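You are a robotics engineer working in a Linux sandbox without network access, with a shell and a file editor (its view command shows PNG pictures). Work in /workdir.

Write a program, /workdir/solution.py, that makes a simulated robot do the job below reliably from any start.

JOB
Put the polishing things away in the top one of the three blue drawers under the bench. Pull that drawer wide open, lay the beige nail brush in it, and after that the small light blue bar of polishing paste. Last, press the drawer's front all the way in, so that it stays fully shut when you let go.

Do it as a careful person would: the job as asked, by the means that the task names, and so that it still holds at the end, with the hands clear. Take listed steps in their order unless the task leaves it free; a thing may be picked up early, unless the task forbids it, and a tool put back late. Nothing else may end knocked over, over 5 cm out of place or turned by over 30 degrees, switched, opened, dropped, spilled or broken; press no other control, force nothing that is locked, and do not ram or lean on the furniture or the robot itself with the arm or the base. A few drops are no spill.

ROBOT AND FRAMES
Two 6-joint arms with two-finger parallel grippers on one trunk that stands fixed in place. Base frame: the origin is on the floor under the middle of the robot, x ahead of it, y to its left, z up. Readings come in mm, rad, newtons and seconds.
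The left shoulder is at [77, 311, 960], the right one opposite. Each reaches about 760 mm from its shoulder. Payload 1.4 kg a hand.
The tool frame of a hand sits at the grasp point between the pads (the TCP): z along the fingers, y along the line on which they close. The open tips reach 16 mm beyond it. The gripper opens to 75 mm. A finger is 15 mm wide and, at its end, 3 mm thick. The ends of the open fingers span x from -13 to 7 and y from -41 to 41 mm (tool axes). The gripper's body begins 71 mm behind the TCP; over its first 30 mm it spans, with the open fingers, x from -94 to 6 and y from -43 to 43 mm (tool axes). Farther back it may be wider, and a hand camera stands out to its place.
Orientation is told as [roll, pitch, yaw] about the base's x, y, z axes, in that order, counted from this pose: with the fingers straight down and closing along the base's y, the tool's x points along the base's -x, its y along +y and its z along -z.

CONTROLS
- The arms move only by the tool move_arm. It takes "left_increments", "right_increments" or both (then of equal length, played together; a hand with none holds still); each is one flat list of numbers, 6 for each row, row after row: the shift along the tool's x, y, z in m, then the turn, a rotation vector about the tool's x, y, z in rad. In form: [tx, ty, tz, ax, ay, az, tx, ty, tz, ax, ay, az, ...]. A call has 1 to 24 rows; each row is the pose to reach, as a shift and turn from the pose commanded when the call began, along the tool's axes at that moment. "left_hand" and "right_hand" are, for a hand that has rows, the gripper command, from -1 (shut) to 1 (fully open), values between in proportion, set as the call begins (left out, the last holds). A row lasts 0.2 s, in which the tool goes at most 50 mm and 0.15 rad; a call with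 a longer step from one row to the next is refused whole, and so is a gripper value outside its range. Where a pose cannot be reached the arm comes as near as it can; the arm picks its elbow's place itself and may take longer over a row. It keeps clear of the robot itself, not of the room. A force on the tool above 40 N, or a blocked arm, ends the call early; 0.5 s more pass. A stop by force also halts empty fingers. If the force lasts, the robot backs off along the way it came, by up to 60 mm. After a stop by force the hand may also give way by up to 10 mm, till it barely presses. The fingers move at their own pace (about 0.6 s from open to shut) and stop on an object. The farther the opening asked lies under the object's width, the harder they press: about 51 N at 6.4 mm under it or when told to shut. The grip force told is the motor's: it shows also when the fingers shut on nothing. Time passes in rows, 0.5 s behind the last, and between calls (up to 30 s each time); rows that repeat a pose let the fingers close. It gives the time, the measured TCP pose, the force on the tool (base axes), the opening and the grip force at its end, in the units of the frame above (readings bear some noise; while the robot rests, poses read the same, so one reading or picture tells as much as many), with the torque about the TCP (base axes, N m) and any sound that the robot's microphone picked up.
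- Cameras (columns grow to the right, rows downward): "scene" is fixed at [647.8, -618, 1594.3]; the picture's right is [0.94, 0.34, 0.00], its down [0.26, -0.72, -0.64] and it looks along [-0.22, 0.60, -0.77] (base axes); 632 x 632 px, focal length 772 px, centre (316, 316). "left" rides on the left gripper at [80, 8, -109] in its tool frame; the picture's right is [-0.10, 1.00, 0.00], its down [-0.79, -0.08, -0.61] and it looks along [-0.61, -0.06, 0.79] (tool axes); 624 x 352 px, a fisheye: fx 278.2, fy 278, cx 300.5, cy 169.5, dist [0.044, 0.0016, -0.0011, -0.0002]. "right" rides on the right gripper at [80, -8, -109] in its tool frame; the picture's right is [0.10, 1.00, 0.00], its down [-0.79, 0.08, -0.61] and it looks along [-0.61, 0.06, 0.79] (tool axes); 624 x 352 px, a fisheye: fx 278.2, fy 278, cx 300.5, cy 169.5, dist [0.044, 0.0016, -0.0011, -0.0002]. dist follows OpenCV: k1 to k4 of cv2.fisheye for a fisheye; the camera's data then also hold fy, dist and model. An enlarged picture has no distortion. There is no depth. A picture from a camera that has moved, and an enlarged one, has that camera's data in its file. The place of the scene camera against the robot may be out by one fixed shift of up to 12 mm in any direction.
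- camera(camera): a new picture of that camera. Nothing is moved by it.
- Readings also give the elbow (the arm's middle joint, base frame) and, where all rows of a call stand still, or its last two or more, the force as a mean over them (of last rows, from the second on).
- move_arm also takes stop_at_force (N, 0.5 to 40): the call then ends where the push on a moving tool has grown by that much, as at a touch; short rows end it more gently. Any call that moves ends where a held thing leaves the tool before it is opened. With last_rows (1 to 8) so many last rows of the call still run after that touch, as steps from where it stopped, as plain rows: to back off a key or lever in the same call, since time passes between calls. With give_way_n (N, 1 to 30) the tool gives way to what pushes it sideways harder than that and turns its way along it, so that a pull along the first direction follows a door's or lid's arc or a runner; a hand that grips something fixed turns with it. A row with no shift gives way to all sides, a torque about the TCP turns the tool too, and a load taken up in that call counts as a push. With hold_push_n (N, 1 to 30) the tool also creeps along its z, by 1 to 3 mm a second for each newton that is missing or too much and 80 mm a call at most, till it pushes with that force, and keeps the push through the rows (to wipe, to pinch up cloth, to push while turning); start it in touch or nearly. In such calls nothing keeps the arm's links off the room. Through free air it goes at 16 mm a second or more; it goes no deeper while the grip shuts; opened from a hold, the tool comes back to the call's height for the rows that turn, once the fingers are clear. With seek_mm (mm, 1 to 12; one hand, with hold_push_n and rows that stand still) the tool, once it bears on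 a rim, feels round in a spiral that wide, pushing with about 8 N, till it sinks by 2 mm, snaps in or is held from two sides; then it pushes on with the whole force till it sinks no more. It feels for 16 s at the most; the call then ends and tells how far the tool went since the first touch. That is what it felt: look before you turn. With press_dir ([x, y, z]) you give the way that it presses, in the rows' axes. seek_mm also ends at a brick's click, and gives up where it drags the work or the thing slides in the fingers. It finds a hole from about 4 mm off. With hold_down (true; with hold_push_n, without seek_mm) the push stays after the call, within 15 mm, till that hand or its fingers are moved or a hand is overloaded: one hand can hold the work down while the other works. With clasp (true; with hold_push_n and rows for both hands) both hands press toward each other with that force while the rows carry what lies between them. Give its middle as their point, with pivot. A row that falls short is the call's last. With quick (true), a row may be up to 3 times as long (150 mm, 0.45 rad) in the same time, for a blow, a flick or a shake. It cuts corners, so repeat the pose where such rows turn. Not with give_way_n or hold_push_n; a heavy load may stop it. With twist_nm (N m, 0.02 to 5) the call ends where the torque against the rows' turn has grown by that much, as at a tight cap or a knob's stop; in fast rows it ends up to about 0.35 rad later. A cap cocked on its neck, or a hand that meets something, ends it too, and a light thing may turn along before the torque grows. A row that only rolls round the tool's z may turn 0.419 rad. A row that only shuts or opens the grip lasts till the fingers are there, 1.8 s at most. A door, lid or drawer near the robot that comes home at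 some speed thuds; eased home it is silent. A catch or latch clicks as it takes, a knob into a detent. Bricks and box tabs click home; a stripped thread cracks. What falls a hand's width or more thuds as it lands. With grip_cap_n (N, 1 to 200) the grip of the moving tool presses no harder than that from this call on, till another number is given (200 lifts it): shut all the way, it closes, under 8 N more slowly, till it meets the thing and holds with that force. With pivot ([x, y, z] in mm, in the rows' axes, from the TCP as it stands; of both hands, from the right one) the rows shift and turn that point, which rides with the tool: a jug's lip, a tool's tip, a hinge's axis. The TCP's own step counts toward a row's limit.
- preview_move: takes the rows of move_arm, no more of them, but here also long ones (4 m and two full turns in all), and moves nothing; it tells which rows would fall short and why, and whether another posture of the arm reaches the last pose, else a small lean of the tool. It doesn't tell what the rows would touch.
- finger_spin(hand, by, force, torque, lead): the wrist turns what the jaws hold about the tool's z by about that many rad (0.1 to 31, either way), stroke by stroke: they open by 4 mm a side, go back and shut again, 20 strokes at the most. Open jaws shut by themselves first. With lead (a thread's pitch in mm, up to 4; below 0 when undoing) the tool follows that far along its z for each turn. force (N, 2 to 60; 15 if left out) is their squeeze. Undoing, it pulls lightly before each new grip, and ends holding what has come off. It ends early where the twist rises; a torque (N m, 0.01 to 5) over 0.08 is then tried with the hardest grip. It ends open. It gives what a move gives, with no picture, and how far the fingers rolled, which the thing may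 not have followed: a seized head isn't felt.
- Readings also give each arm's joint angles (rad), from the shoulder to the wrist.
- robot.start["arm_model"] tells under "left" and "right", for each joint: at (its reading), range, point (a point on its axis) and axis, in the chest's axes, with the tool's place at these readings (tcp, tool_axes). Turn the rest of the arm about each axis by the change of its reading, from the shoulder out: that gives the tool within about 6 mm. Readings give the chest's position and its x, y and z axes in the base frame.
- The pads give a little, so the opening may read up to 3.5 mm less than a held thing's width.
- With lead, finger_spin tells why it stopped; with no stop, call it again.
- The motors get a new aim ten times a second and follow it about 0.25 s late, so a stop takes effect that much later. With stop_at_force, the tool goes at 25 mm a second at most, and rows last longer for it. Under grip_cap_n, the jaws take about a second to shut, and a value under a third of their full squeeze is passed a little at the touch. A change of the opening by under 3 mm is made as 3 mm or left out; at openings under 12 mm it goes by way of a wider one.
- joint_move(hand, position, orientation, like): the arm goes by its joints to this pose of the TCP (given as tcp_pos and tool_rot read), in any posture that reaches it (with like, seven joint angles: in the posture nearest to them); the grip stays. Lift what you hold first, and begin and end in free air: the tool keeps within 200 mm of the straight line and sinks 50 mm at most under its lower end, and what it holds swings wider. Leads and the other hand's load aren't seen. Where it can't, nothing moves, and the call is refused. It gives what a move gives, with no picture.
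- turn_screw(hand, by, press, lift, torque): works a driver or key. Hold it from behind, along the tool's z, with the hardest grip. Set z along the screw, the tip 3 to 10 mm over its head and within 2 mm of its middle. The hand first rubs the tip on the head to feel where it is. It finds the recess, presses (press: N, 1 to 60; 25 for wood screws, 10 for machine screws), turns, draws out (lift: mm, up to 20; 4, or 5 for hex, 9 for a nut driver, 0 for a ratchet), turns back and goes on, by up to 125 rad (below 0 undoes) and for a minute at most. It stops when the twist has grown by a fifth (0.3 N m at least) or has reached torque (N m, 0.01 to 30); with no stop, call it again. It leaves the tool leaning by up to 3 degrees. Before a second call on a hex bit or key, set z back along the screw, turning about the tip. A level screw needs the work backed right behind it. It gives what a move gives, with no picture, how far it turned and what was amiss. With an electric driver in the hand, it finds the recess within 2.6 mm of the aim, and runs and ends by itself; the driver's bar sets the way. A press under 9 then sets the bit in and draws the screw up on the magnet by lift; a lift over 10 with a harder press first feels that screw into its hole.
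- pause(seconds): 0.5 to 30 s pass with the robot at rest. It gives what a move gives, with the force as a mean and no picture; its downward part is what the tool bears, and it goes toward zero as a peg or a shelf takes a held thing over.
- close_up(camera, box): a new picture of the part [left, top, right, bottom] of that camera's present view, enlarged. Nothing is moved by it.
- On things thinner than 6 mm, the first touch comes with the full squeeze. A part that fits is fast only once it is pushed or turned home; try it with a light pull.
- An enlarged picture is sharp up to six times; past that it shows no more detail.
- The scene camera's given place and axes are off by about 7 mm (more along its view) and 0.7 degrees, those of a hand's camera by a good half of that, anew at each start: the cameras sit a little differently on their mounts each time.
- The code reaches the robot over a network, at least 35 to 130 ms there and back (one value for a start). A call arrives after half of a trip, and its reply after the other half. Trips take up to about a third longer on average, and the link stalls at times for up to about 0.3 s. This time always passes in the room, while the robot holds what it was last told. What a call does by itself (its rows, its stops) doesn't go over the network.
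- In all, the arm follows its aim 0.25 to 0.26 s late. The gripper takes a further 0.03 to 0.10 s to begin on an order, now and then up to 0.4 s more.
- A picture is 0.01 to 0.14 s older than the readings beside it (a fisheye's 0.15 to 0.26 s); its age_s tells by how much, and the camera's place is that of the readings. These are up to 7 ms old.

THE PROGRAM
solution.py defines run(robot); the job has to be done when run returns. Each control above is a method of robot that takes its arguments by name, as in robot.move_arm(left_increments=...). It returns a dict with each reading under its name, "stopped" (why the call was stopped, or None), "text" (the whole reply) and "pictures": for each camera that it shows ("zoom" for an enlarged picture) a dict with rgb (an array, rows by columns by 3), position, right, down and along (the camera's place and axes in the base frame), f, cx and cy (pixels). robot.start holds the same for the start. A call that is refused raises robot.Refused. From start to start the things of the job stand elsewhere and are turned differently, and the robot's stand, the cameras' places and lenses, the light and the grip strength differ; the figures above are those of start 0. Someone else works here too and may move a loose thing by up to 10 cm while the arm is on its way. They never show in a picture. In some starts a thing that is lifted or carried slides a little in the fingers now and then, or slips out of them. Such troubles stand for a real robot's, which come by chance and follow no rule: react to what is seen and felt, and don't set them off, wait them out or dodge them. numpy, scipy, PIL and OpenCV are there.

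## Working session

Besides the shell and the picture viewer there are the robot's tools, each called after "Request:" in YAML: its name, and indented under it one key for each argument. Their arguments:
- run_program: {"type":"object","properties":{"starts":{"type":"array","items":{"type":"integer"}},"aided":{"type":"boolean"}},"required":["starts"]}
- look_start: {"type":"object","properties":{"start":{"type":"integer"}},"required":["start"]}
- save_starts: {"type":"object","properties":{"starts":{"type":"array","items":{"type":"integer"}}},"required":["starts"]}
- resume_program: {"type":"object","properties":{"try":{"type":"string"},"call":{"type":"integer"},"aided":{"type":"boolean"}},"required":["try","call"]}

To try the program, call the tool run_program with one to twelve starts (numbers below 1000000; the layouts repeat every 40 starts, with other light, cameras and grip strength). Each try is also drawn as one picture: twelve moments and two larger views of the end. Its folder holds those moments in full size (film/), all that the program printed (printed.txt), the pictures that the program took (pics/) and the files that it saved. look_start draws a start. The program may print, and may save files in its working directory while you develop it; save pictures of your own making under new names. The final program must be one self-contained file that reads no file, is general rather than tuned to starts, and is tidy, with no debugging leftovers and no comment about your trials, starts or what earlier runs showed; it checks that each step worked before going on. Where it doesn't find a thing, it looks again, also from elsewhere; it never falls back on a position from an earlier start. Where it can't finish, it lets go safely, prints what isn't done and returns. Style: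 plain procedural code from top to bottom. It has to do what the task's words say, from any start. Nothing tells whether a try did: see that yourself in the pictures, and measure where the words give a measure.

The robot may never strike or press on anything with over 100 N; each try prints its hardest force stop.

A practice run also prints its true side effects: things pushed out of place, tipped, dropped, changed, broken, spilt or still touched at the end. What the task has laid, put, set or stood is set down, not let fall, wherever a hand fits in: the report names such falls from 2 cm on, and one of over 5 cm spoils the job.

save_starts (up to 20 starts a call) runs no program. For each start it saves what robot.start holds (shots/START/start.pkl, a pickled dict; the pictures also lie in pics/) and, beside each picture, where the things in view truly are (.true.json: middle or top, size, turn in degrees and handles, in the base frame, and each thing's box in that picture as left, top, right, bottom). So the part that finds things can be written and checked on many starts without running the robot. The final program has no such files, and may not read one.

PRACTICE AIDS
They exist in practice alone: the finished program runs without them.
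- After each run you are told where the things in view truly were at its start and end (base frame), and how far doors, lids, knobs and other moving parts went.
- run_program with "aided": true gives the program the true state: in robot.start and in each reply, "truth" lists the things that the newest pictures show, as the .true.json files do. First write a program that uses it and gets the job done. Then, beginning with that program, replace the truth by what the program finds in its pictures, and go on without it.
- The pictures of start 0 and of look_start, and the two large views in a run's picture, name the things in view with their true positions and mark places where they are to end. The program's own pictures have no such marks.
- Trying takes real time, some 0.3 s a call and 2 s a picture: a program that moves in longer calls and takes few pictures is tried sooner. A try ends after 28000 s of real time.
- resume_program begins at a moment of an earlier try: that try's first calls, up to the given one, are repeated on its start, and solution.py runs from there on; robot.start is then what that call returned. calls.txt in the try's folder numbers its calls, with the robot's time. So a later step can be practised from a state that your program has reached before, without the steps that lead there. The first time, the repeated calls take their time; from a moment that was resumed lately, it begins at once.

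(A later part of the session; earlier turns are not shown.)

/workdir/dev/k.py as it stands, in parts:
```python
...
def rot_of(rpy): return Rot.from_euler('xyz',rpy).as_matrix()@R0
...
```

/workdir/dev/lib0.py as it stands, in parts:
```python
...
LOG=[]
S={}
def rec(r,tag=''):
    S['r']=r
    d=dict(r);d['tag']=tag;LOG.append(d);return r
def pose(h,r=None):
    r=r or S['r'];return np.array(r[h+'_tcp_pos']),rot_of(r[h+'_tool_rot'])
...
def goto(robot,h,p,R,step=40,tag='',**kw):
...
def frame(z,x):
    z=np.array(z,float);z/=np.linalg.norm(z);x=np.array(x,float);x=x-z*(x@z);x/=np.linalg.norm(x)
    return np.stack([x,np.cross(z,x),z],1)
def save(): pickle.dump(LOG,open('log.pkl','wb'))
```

View /tmp/a.png

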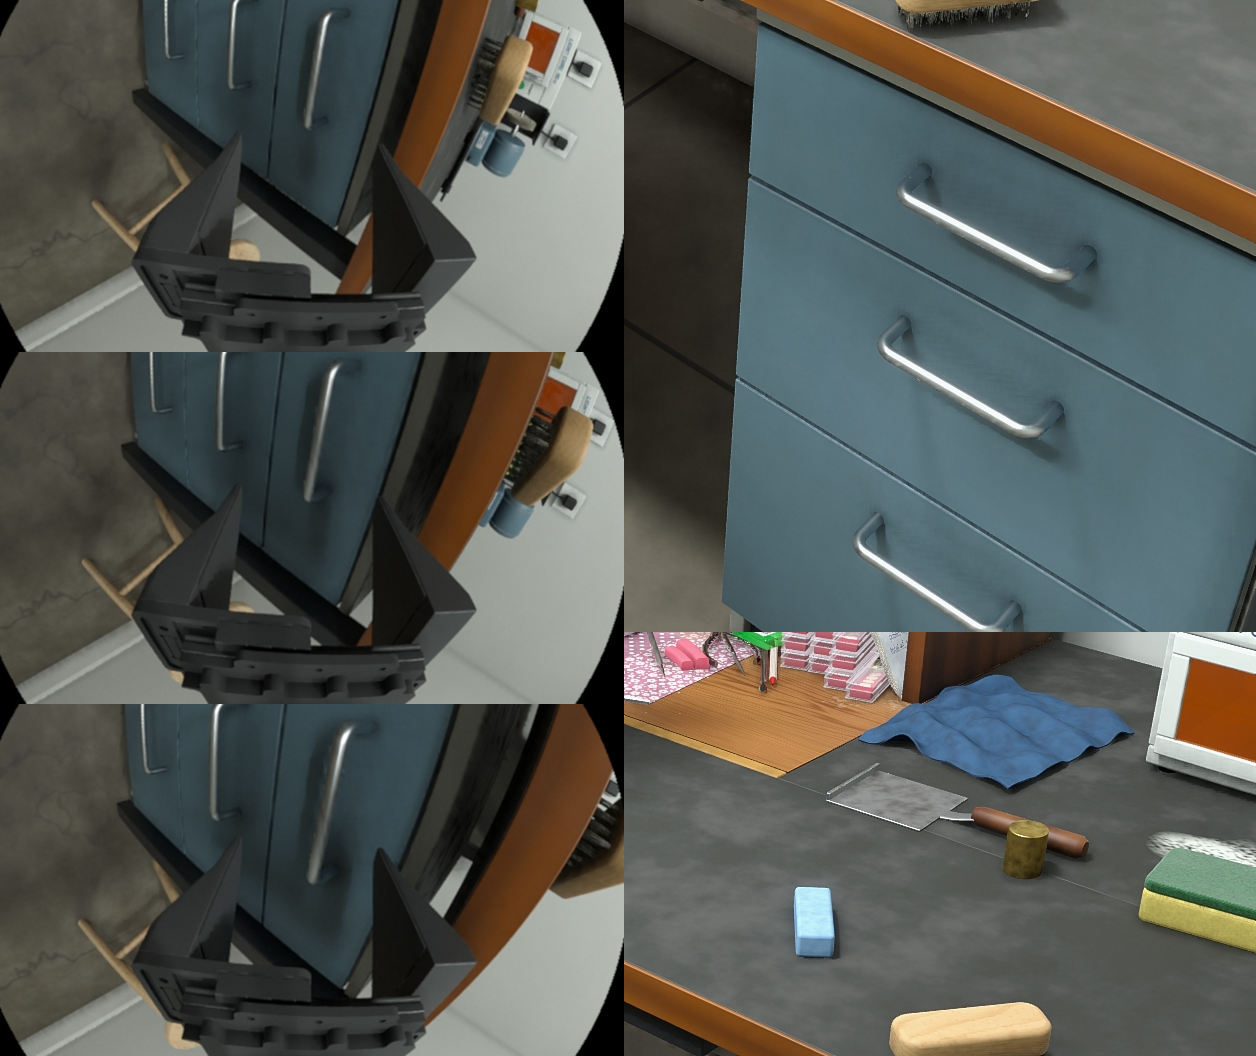

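```bash
cd /workdir; cat > dev/vis.py <<'E'
import numpy as np, cv2, json, pickle
from scipy.spatial.transform import Rotation as Rot
from scipy.optimize import least_squares
Z=np.array([0,0,1.])
def axes(pic):
    A=np.stack([pic['right'],pic['down'],pic['along']],1).astype(float)
    u,_,v=np.linalg.svd(A);return u@v
def cam_project(pic,c):
    if pic.get('model')=='fisheye':
        r=np.hypot(c[...,0],c[...,1])+1e-9;t=np.arctan2(r,c[...,2]);k=pic['dist'];t2=t*t
        s=t*(1+t2*(k[0]+t2*(k[1]+t2*(k[2]+t2*k[3]))))/r
    else: s=1/np.maximum(c[...,2],1e-3)
    return np.stack([pic['cx']+pic['f']*s*c[...,0],pic['cy']+pic.get('fy',pic['f'])*s*c[...,1]],-1)
def project(pic,P,d=None):
    A=axes(pic);o=np.array(pic['position'])
    if d is not None: A=Rot.from_rotvec(d[3:6]).as_matrix()@A;o=o+d[:3]
    return cam_project(pic,(np.asarray(P,float)-o)@A)
def things(i):
    th={}
    for c in ['scene','right','left']:
        for t in json.load(open(f'/workdir/shots/{i}/pics/000_{c}.true.json'))['things']: th.setdefault(t['name'],t)
    return th
def bench(th):
    t=th['top drawer'];n=-np.array(t['axis']);n/=np.linalg.norm(n);o=np.array(t['handles'][0])+n*t['now'];o[2]=0
    return o,np.stack([n,np.cross(Z,n),Z],1)
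def corners(t):
    c=np.array(t['centre']);s=np.array(t['size'])/2;R=Rot.from_euler('z',t['yaw'],degrees=True).as_matrix()
    return c+np.array([[a,b,d] for a in(-1,1) for b in(-1,1) for d in(-1,1)])*s@R.T
def load(i): return pickle.load(open(f'/workdir/shots/{i}/start.pkl','rb'))
E
cat > dev/g1.py <<'E'
import sys;sys.path.insert(0,'dev')
from vis import *
for i in range(20):
    s=load(i);pic=s['pictures']['scene'];T=json.load(open(f'shots/{i}/pics/000_scene.true.json'))['things']
    out=[]
    for t in T:
        if t['name'] in('nail brush','polishing paste bar'):
            p=project(pic,corners(t));out.append(np.round(np.r_[p.min(0),p.max(0)]-t['box'],1))
    print(i,*out)
E
python3 dev/g1.py
```

```text
0 [-5.7 -1.1  3.4 12.9] [-0.5  2.7 -0.1  4.8]
1 [-8.7  4.1 -1.7 12.6] [-4.3  5.7 -3.5  7.3]
2 [-3.5 11.   3.2 15.9] [-0.3 10.9  0.5 13.2]
3 [-2.9  0.8  1.5 10.3] [-0.7  2.6  0.9  4.2]
4 [ 3.5  5.7 11.7 12.2] [6.6 7.4 7.7 8.5]
5 [-1.4 -0.2  4.9 13.6] [0.3 2.6 1.  4.7]
6 [-2.7 -5.   0.9 -1. ] [-1.8 -4.5 -0.5 -3.6]
7 [-7.4  2.5 -1.4 12.5] [-4.4  3.5 -3.2  5.5]
8 [  3.8 -12.1  11.8  -2.3] [ 5.4 -9.8  7.3 -6.8]
9 [-2.8 -9.2  6.   1. ] [ 0.3 -6.7  3.8 -1.9]
10 [ 0.1  0.6 11.1 12.1] [3.9 1.  7.1 4.2]
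11 [-1.2 -5.7  5.2 -0. ] [ 1.6 -5.4  2.  -3.7]
12 [10.4 -4.6 17.3  5.3] [13.3 -3.1 14.4 -1. ]
13 [-7.   2.9  0.3 10.4] [-7.   5.4 -4.1  8.3]
14 [2.2 0.7 9.5 7.4] [4.2 0.1 6.8 3.3]
15 [-8.3 -4.4  1.   3.5] [-4.4 -1.4 -1.7 -0.2]
16 [-11.9   0.9  -1.8  12. ] [-12.9   8.4  -9.3  10.6]
17 [-9.8  4.7 -1.6 15.3] [-5.9  7.  -4.3  9.6]
18 [ 5.5 -1.   8.7  7.4] [5.9 0.4 6.5 2.8]
19 [ 0.1  2.   6.9 11.3] [2.2 3.6 3.4 5.5]
```

```bash
cd /workdir; cat > dev/g2.py <<'E'
import sys;sys.path.insert(0,'dev')
from vis import *
L=pickle.load(open('runs/002_start4/log.pkl','rb'))
o,B=bench(things(4))
pic=L[4]['pictures']['zoom']
obs=np.array([[134,27],[126,175],[112,377],[99,601],[277,193],[443,279],[299,173],[463,256],[257,348],[408,435],[233,543]],float)
def pts(m):
    af,w,zt,z1,z2,zb,hl,z3=m
    return np.array([[af,w,zt],[af,w,z1],[af,w,z2],[af,w,zb],[0,hl,647],[0,-hl,647],[af,hl,647],[af,-hl,647],[0,hl,511],[0,-hl,511],[0,hl,z3]])
def res(x):
    return np.r_[(project(pic,o+pts(x[6:])@B.T,x[:6])-obs).ravel()/2,x[:3]/8,x[3:6]/.008]
r=least_squares(res,np.r_[np.zeros(6),30,200,700,580,380,180,64,300]);print(np.round(r.x,3),np.round(r.fun,1))
E
python3 dev/g2.py
```

```text
[ 2.06000e+00 -1.90200e+00 -5.18900e+00 -7.00000e-03 -8.00000e-03
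 -2.00000e-03  2.69940e+01  1.98659e+02  6.99056e+02  5.70046e+02
  3.66286e+02  9.28220e+01  5.94550e+01  3.08088e+02] [ 0.1  0.  -0.4 -0.   0.4  0.  -0.  -0.  -0.4  0.3 -0.9 -0.3  0.3  0.4
  0.1  0.   0.1 -0.5  1.   0.1 -0.1 -0.   0.3 -0.2 -0.6 -0.8 -1.  -0.3]
```

```bash
cd /workdir; cat > dev/g3.py <<'E'
import sys;sys.path.insert(0,'dev')
from vis import *
def bp(i,px,z):
    pic=load(i)['pictures']['scene'];d=axes(pic)@np.array([(px[0]-316)/pic['f'],(px[1]-316)/pic['f'],1]);o=pic['position'];return np.round(o+d*(z-o[2])/d[2])
for z in (893,):
    print(bp(8,(80,533),z),bp(3,(50,483),z),bp(1,(115,183),z),bp(4,(122,143),z),bp(13,(454,236),z),bp(13,(560,605),z),bp(15,(196,145),z),bp(15,(55,615),z))
print(bp(8,(82,560),863),bp(3,(52,510),863))
E
python3 dev/g3.py
```

```text
[ 168. -447.  893.] [ 179. -450.  893.] [169. 388. 893.] [157. 386. 893.] [ 178. -321.  893.] [161. 440. 893.] [188. 321. 893.] [ 186. -451.  893.]
[ 170. -467.  863.] [ 184. -469.  863.]
```

```bash
cd /workdir; cat > dev/e2.py <<'E'
def run(robot):
    r=rec(robot.start,'start')
    th={t['name']:t for t in r['truth']}
    rec(robot.close_up(camera='scene',box=[30,40,360,370]),'zoom');S['r']=r
    hd=np.array(th['top drawer']['handles'][0]);n=-np.array(th['top drawer']['axis']);n/=np.linalg.norm(n);e=np.cross(Z,n)
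    def cam(c,tag):
        k=S['r'];x=rec(robot.camera(camera=c),tag);x=LOG[-1];x['reading']=k;S['r']=k
    def FR(a): a=np.radians(a);return frame(n*np.cos(a)-Z*np.sin(a),-e)
    goto(robot,'left',[260,480,1020],rot_of([0,0,.7]),tag='park')
    h='right';R=FR(30);z=R[:,2]
    goto(robot,h,hd-200*z+60*Z,R,tag='far',right_hand=0);cam(h,'c200')
    for d in [150,100,50]:
        goto(robot,h,hd-d*z,R,tag=f'd{d}');cam(h,f'c{d}')
    goto(robot,h,hd-3*z,R,step=10,tag='in');cam(h,'in')
    r=goto(robot,h,*pose(h),tag='grip',right_hand=-1);print(r['text'])
    cam(h,'grip');cam('scene','grip')
    p0,_=pose(h)
    for s,a in [(10,30),(20,30),(40,32),(100,40),(160,50),(220,60),(280,65),(310,68),(325,70),(335,70)]:
        r=goto(robot,h,p0-s*n,FR(a),step=10,tag=f'pull{s}')
        print('   drawer',[t['now'] for t in r['truth'] if t['name']=='top drawer'],r['right_gripper_width'],r['right_grasp_force'],r['right_moment'],[l for l in r['text'].split('\n') if 'sound' in l or 'hear' in l])
    goto(robot,h,p0-318*n,FR(70),tag='relax')
    cam('scene','open')
    goto(robot,h,*pose(h),tag='open',right_hand=0)
    p,R=pose(h)
    goto(robot,h,p-120*R[:,2],R,tag='out')
    goto(robot,h,[380,-100,900],rot_of([0,0,0]),tag='up',right_hand=1);cam(h,'inside')
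    goto(robot,h,[380,-100,900],rot_of([0,.4,0]),tag='up');cam(h,'inside')
    goto(robot,h,[260,-480,1020],rot_of([0,0,-.7]),tag='park');cam('scene','open2')
    save()
E
cat dev/k.py dev/lib0.py dev/e2.py > solution.py
```

```text
(no output)
```

Request:
run_program:
  starts: [1]
  aided: true

```text
start 1: the program ran to its end; ended at 36 s after 35 calls; force stops 0; side effects: none; picture: runs/003_start1/film.png
truly, at the start (base frame, mm): top drawer middle [876.0, -65.0, 612.0], slid to 0.0 (shut 0.0, open 320.0); nail brush middle [736.0, 57.0, 797.0], turned -84.0 degrees; polishing paste bar middle [775.0, 225.0, 789.0], turned -40.0 degrees
truly, at the end (base frame, mm): top drawer middle [556.0, -65.0, 612.0], slid to 320.0 (shut 0.0, open 320.0); nail brush middle [736.0, 57.0, 797.0], turned -84.0 degrees; drawer top top [590.0, -65.0, 579.0], turned -90.0 degrees; polishing paste bar middle [775.0, 225.0, 789.0], turned -40.0 degrees
truly, parts that move: top drawer slides from 0 (shut) to 320 (open) mm: 0 at the start, 0 to 320 on the way, 320 at the end; middle drawer slides from 0 (shut) to 320 (open) mm: 0 at the start, 0 to 0 on the way, 0 at the end
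21, 2.02]
right_moment: [0.01, -0.09, -0.06]
right_gripper_width: 9.8
right_grasp_force: 52.1
right_joint angles: [0.515, 1.878, 0.0, 0.335, -0.105, 2.014, -1.299]
right_elbow: [297.1, -166.1, 880.2]
right joints allow a turn about the tool's z of: [3.316, -0.698]
chest position: [0.2, 0.0, 960.1]
chest axes: [[1.0, 0.0, 0.0], [0.0, 1.0, 0.0], [0.0, 0.0, 1.0]]
pull10 right n 1 err [ 2.4  2.4 -0.7] [ 1.1 -1.5  0.4] F [-1.0, -2.0, 1.4] stop None pics [] t 13.0 1.3
   drawer [1.5] 9.8 52.0 [0.01, -0.18, -0.38] []
pull20 right n 2 err [ 4.1  3.4 -1.4] [ 1.6 -0.1  1.4] F [15.3, 4.8, -7.3] stop None pics [] t 14.0 1.8
   drawer [5.6] 9.8 52.2 [-0.07, -0.12, -0.23] []
pull40 right n 3 err [-3.4  3.8 -4.1] [0.6 1.1 0.1] F [-2.1, -2.6, 1.1] stop None pics [] t 15.1 2.3
   drawer [28.5] 9.8 52.2 [0.35, -0.19, 0.22] []
pull100 right n 6 err [-2.7  3.4 -3.6] [ 0.1  0.9 -0.6] F [7.2, 4.1, -5.7] stop None pics [] t 16.9 2.9
   drawer [89.0] 9.8 52.0 [0.36, -0.31, -0.02] []
pull160 right n 6 err [-1.1  3.7 -4.1] [ 0.1  0.8 -0.1] F [4.8, 4.1, -6.3] stop None pics [] t 18.6 3.5
   drawer [148.3] 9.8 51.9 [0.18, -0.07, -0.16] []
pull220 right n 6 err [-2.   3.5 -4.6] [0.2 0.6 0.1] F [6.0, 4.8, -8.0] stop None pics [] t 20.4 3.1
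   drawer [210.0] 9.8 52.3 [0.15, -0.11, -0.05] []
pull280 right n 6 err [-5.4  3.9 -5. ] [0.4 1.2 0.2] F [1.0, 0.9, -8.8] stop None pics [] t 22.1 3.3
   drawer [272.6] 9.8 52.0 [0.14, -0.3, 0.04] []
pull310 right n 3 err [-1.9  4.6 -4.5] [0.6 0.6 0.3] F [4.9, 8.5, -18.4] stop None pics [] t 23.3 1.9
   drawer [299.1] 9.8 51.9 [-0.14, -0.18, -0.07] []
pull325 right n 2 err [-2.7  4.2 -4.4] [1.3 1.2 0.5] F [4.5, 7.3, -15.4] stop None pics [] t 24.2 1.6
   drawer [315.2] 9.8 52.1 [0.04, -0.2, -0.02] []
pull335 right n 1 err [ 2.3  4.5 -3.8] [1.5 0.9 0.6] F [8.0, 8.4, -21.4] stop None pics [] t 25.0 1.5
   drawer [320.0] 9.8 52.2 [-0.1, 0.14, -0.01] []
relax right n 1 err [-14.4   3.4  -3.8] [1.  1.1 0.5] F [0.8, 5.3, -20.3] stop None pics [] t 25.8 1.6
open right n 1 err [  6.3 -39.6  25.2] [-10.9  -2.2  -2.6] F [1.0, 0.9, -3.1] stop None pics [] t 26.8 1.1
out right n 4 err [2.9 0.2 3.9] [-0.  -0.3 -0.1] F [3.2, 3.1, -2.0] stop None pics [] t 28.1 1.1
up right n 14 err [-1.4  0.7  0.4] [-0.1 -0.4  0.7] F [4.2, 0.9, -1.0] stop None pics [] t 31.6 2.9
up right n 4 err [8.8 6.4 0.8] [  1.6 -10.   -0.4] F [-7.0, -3.6, -1.6] stop None pics [] t 33.0 1.2
park right n 11 err [ 7.8 30.8 -1.8] [-0.1  4.   3.2] F [-2.3, 2.5, -2.1] stop None pics [] t 35.9 2.3
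```

```bash
cd /workdir; head -12 runs/003_start1/printed.txt | cut -c1-200; cd runs/003_start1/pics; ls *.png; python3 -c "
from PIL import Image
import glob
f=sorted(glob.glob('*_right.png'))[1:]
im=Image.new('RGB',(624*3,352*3))
for j,n in enumerate(f): im.paste(Image.open(n),(624*(j%3),352*(j//3)))
im.save('/tmp/a.png')
f=sorted(glob.glob('*_zoom.png'))+sorted(glob.glob('*_scene.png'))[2:]
im=Image.new('RGB',(632*3,632))
for j,n in enumerate(f): im.paste(Image.open(n),(632*j,0))
im.save('/tmp/b.png')"
```

```text
park left n 9 err [-0.4 -2.6 -0.7] [ 0.4 -0.2  0.2] F [-3.4, -3.3, -4.1] stop None pics [] t 2.4 2.1
far right n 16 err [1.7 2.9 6.7] [ 0.4 -0.5  0. ] F [0.4, 0.6, 3.4] stop None pics [] t 6.2 3.4
d150 right n 3 err [-2.9 -2.6 -1.3] [-0.4  0.4 -0.1] F [-5.4, -3.8, 6.1] stop None pics [] t 7.4 1.0
d100 right n 2 err [1.9 2.6 3. ] [ 0.4 -0.7 -0.2] F [-6.7, -3.0, 4.5] stop None pics [] t 8.4 0.9
d50 right n 2 err [ 0.9  0.5 -0.2] [ 0.2 -0.5  0.3] F [0.2, 0.5, 0.2] stop None pics [] t 9.5 0.9
in right n 5 err [-0.6  0.5  5.5] [ 0.2 -0.7  0.1] F [-4.1, -2.2, 4.2] stop None pics [] t 11.1 2.0
grip right n 1 err [ 6.9  0.8 11.6] [ 0.9 -1.7 -0.1] F [0.8, 0.7, 1.9] stop None pics [] t 12.2 1.5
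clock: 12.2
left_tcp_pos: [259.9, 478.1, 1019.4]
left_tool_rot: [0.003, -0.009, 0.703]
left_wrist_force: [-2.9, -2.2, -2.4]
left_mean force: [-2.34, -2.81, -2.37]
000_left.png
000_right.png
000_scene.png
001_zoom.png
005_right.png
007_right.png
009_right.png
011_right.png
013_right.png
016_right.png
017_scene.png
031_scene.png
036_right.png
038_right.png
040_scene.png
```

View /tmp/a.png

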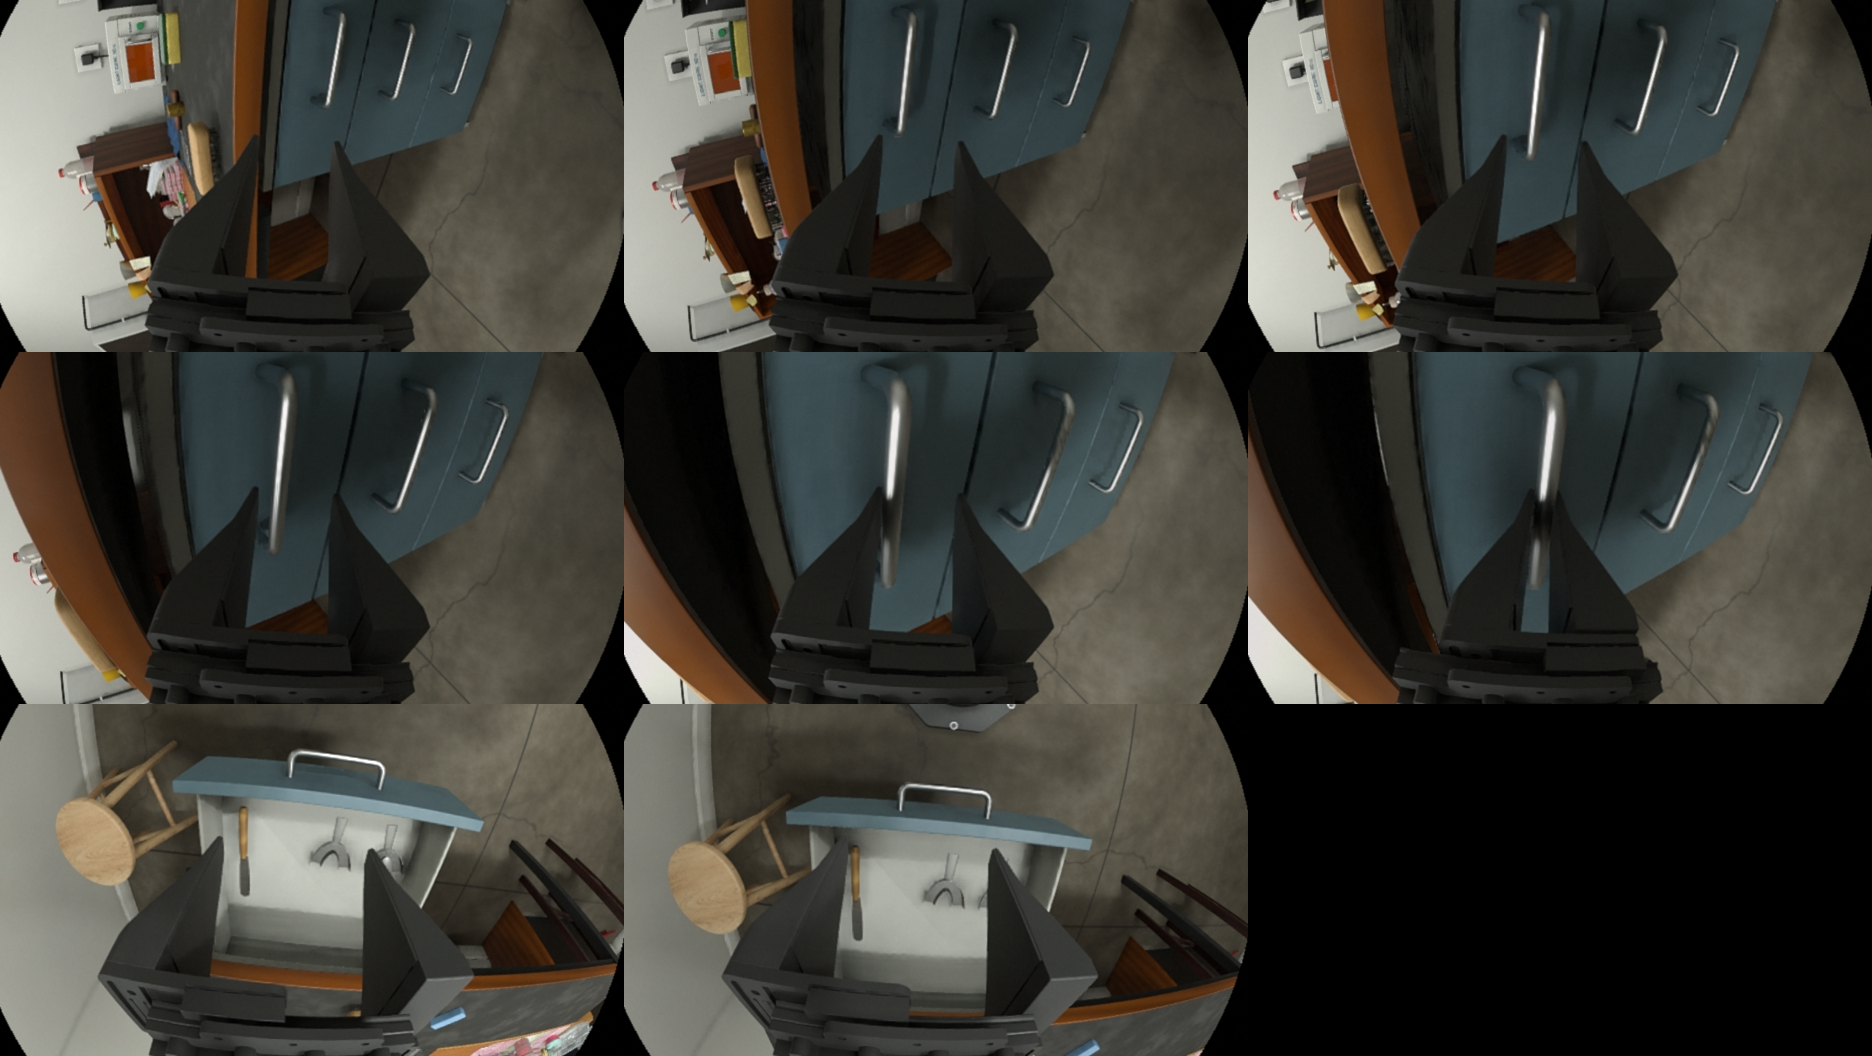

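View /tmp/b.png

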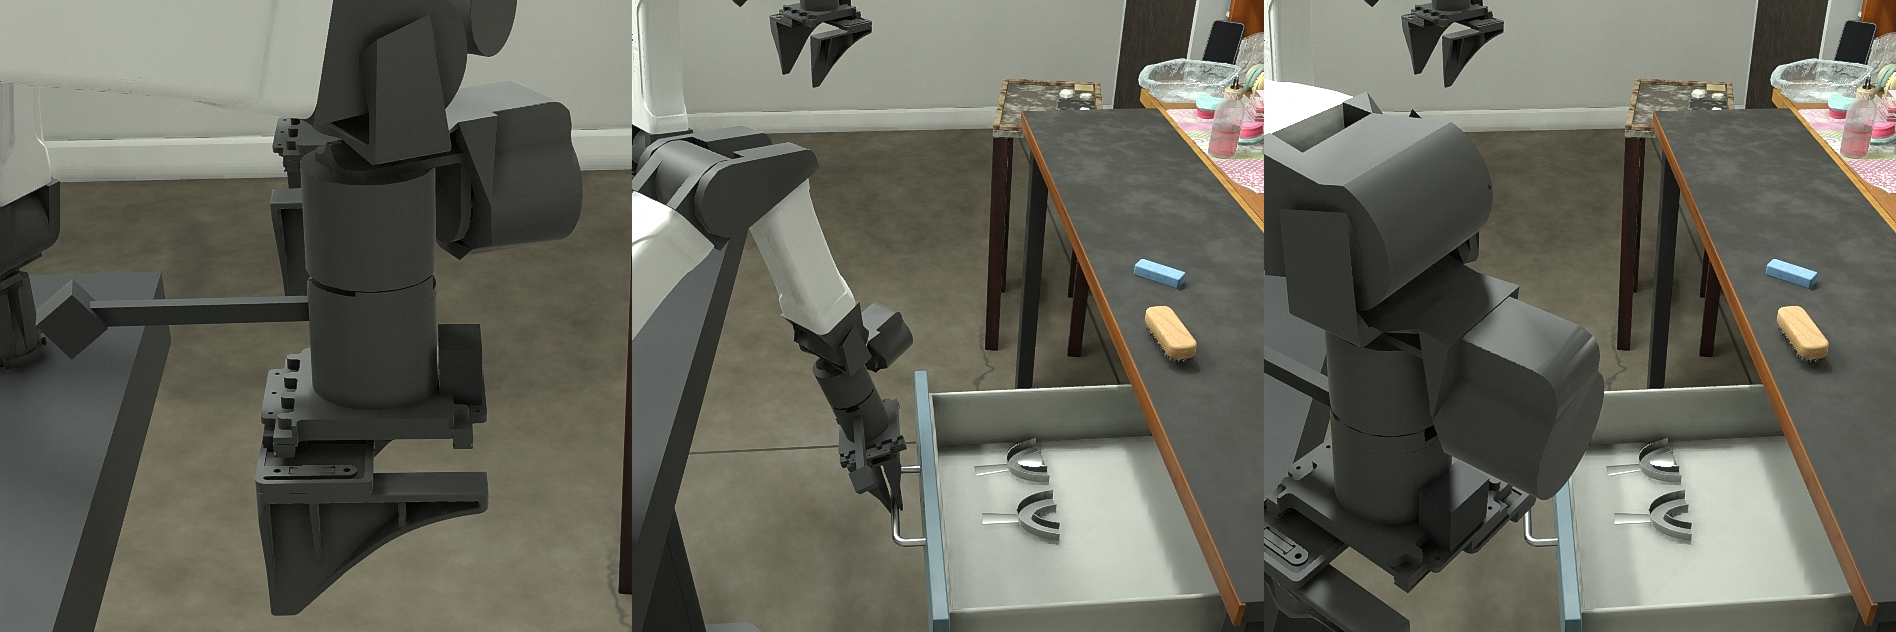

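```bash
cd /workdir; cat > dev/fit0.py <<'E'
import sys;sys.path.insert(0,'/workdir/dev')
from vis import *
from kin import rot_of
from scipy.ndimage import map_coordinates
M=dict(af=30.,w=200.,zt=700.,a_s=-3.,th=5.,st=781.,sb=748.,hl=64.,z3=308.,zb=90.,ah=0.)
def chroma(pic):
    f=cv2.GaussianBlur(pic['rgb'].astype(np.float32),(0,0),0.7)
    return np.log((f[...,1]+f[...,2])/2+10)-np.log(f[...,0]+10)
def gripper_mask(pic,rd,h):
    p=np.array(rd[h+'_tcp_pos']);R=rot_of(rd[h+'_tool_rot']);w=rd[h+'_gripper_width']/2
    m=np.zeros(pic['rgb'].shape[:2],np.uint8)
    parts=[[(x,s*y,z) for x,y,z in [(7,w,16),(-13,w,16),(7,w+4,16),(-13,w+4,16),(7,w,-45),(7,w+30,-45),(-94,w,-45),(-94,w+30,-45)]] for s in(-1,1)]
    parts.append([(x,y,z) for x in(10,-94) for y in(-50,0,50) for z in(-45,-150)])
    for q in parts: cv2.fillConvexPoly(m,cv2.convexHull(project(pic,p+np.array(q)@R.T).astype(np.int32)),1)
    m=cv2.dilate(m,np.ones((15,15),np.uint8))
    yy,xx=np.mgrid[:m.shape[0],:m.shape[1]];m[np.hypot(xx-pic['cx'],yy-pic['cy'])>310]=1
    return m
def model(M,above):
    P=[];T=[];K=[]
    def add(a,b,n,kind):
        a=np.array(a,float);b=np.array(b,float)
        for t in (np.arange(n)+.5)/n: P.append(a+(b-a)*t);T.append((b-a)/np.linalg.norm(b-a));K.append(kind)
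    g=M.get
    # kind: 0 blue edge, 1 orange edge, 2 bar ; inside on the left of tangent as seen from the front
    add([g('a_s')+g('th')*above,-230,g('st')],[g('a_s')+g('th')*above,700,g('st')],60,1)
    add([g('a_s'),700,g('sb')],[g('a_s'),-230,g('sb')],60,1)
    add([g('af'),-g('w'),g('zt')],[g('af'),g('w'),g('zt')],30,0)
    add([g('af'),g('w'),g('zt')],[g('af'),g('w'),150],30,0)
    add([g('af'),-g('w'),150],[g('af'),-g('w'),g('zt')],30,0)
    add([g('af'),g('w'),g('zb')],[g('af'),-g('w'),g('zb')],10,0)
    for z in (647,511,g('z3')):
        add([g('ah'),-50,z],[g('ah'),50,z],14,2)
        for s in(-1,1): add([8,s*g('hl'),z],[22,s*g('hl'),z],3,2)
    return np.array(P),np.array(T),np.array(K)
def search(pic,C,mask,o,B,P,T,K,d,rng):
    W=o+P@B.T;u=project(pic,W,d);t=project(pic,W+T@B.T,d)-u;t/=np.linalg.norm(t,axis=1)[:,None]+1e-9
    m=np.stack([t[:,1],-t[:,0]],1)   # toward inside
    dist=np.linalg.norm(W-pic['position'],axis=1);rad=5*pic['f']/dist
    s=np.arange(-rng,rng+.01,.5)
    def smp(off,img=C,order=1):
        q=u[:,None]+m[:,None]*(s[None]+off)[...,None]
        return map_coordinates(img,[q[...,1]-.5,q[...,0]-.5],order=order,cval=np.nan if img is C else 1)
    ins=(smp(1.)+smp(2.))/2;out=(smp(-1.)+smp(-2.))/2
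    r=rad[:,None]
    bar=(smp(r+1)+smp(-r-1)-smp(np.maximum(r-1,0))-smp(-np.maximum(r-1,0)))/2
    sc=np.where(K[:,None]==0,(ins-out)/.3*(ins>.15),np.where(K[:,None]==1,(out-ins)/.8*(ins<-.4),bar/.25))
    sc=np.nan_to_num(sc)*(smp(0.,mask,0)==0)
    k=sc.argmax(1);ok=(sc.max(1)>.4)&(k>0)&(k<len(s)-1)
    return ok,u+m*s[k][:,None],m
def fit(pic,mask,o,B,M,sig=(15,.08),ranges=(40,25,12,6,4)):
    C=chroma(pic);d=np.zeros(6);P,T,K=model(M,pic['position'][2]>790)
    for rng in ranges:
        ok,q,m=search(pic,C,mask,o,B,P,T,K,d,rng)
        W=o+P[ok]@B.T
        r=least_squares(lambda d:np.r_[((project(pic,W,d)-q[ok])*m[ok]).sum(1),d[:3]/sig[0],d[3:]/sig[1]],d,loss='cauchy',f_scale=rng/6,x_scale=[1,1,1,.005,.005,.005]);d=r.x
    return d,ok,q,m,r.fun[:-6]
def draw(pic,o,B,M,d,ok,q,k=1):
    im=cv2.resize(pic['rgb'],None,fx=k,fy=k);P,T,K=model(M,pic['position'][2]>790)
    for u in project(pic,o+P@B.T,d)*k: cv2.circle(im,tuple(np.clip(u,-9,9999).astype(int)),1,(255,0,0),-1)
    for u in q[ok]*k: cv2.circle(im,tuple(u.astype(int)),1,(0,255,0),-1)
    return im
def hand_pics(run,h='right'):
    L=pickle.load(open(run+'/log.pkl','rb'));rd=None
    for r in L:
        if h+'_tcp_pos' in r: rd=r
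        if r['tag']!='start' and h in r.get('pictures',{}): yield r['pictures'][h],rd,r['tag']
if __name__=='__main__':
    data=[];ims=[]
    for run,i in [('runs/002_start4',4),('runs/003_start1',1)]:
        o,B=bench(things(i))
        for pic,rd,tag in hand_pics(run):
            if tag=='inside':continue
            mask=gripper_mask(pic,rd,'right');d,ok,q,m,f=fit(pic,mask,o,B,M)
            data.append((pic,o,B,d,ok,q,m,(15,.08)));print(tag,np.round(d[:3],1),np.round(np.degrees(d[3:]),1),ok.sum(),np.round(np.median(abs(f)),2))
            im=draw(pic,o,B,M,d,ok,q);im[mask>0]=im[mask>0]//2+30;ims.append(im)
    cv2.imwrite('/tmp/a.png',np.vstack([np.hstack(ims[k:k+3]) for k in(0,3,6)])[...,::-1])
E
python3 dev/fit0.py
```

```text
cam [ -0.2 -19.4  -4. ] [-1.1  1.2  2.4] 81 0.44
cam [-4.7 -5.6 -9.2] [-2.7  0.9  1.7] 51 0.14
cam [-6.3 -2.9 -9.5] [-3.   0.8  1.5] 67 0.45
c200 [ -9.6 -53.7  -2.3] [-0.8  0.5  2.4] 95 0.44
c150 [ 5.8 -4.7 -6.1] [-1.8  1.7 -0.1] 98 0.35
c100 [ 6.5  4.3 -7.9] [-2.1  2.1 -0.5] 90 0.36
c50 [13.6  3.3 -9.9] [-2.3  3.2  0. ] 62 0.34
in [ 4.8 10.8 -5.5] [-2.4  4.6 -0.4] 46 0.11
grip [-2.1 31.5 -6.4] [-4.7  4.  -1.2] 52 0.61
```

View /tmp/a.png

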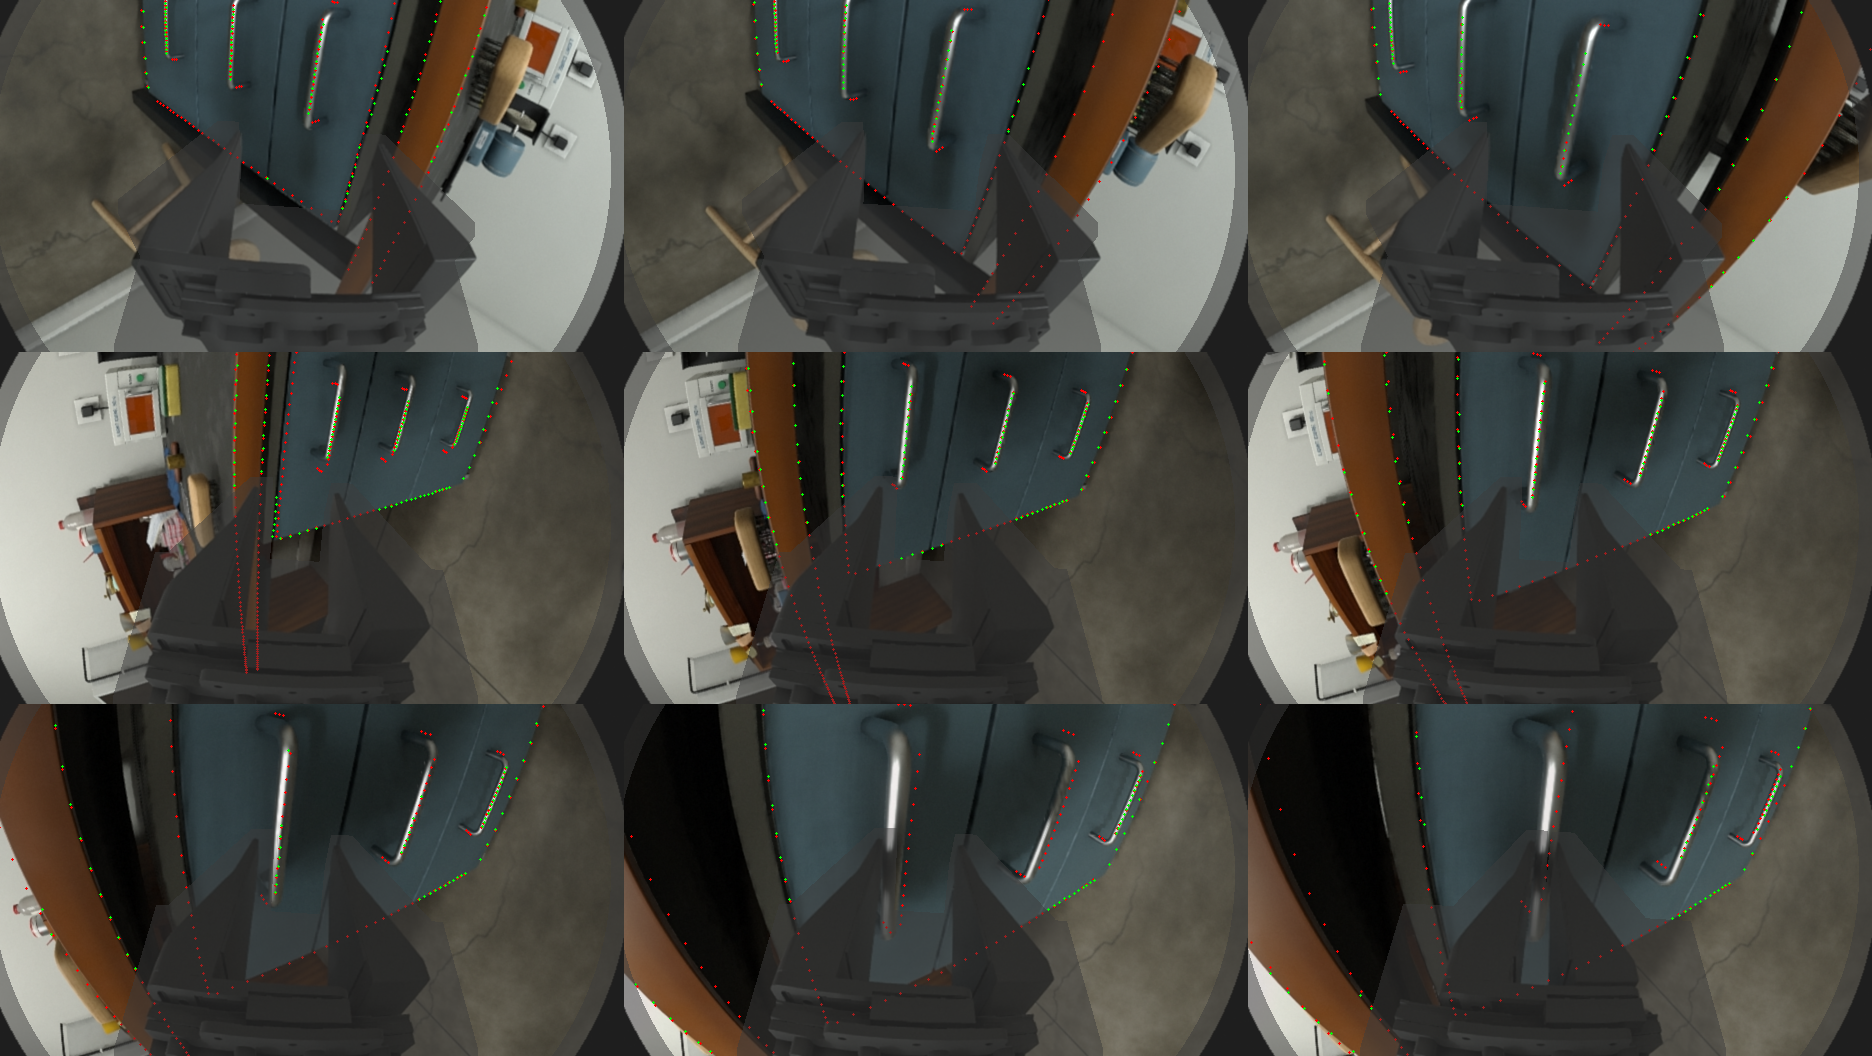

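```bash
cd /workdir; cat > dev/t1.py <<'E'
from fit0 import *
ims=[]
ps=[p for p,_,_ in hand_pics('runs/002_start4')][:2]+[p for p,_,_ in hand_pics('runs/003_start1')][:4:2]
for p in ps:
    f=cv2.GaussianBlur(p['rgb'].astype(np.float32),(0,0),0.7)
    c=np.log((f[...,1]+f[...,2])/2+4)-np.log(f[...,0]+4)
    ims.append(cv2.applyColorMap(np.clip((c+.5)*255,0,255).astype(np.uint8),cv2.COLORMAP_TURBO))
cv2.imwrite('/tmp/a.png',np.vstack([np.hstack(ims[:2]),np.hstack(ims[2:])]))
E
python3 dev/t1.py
```

```text
(no output)
```

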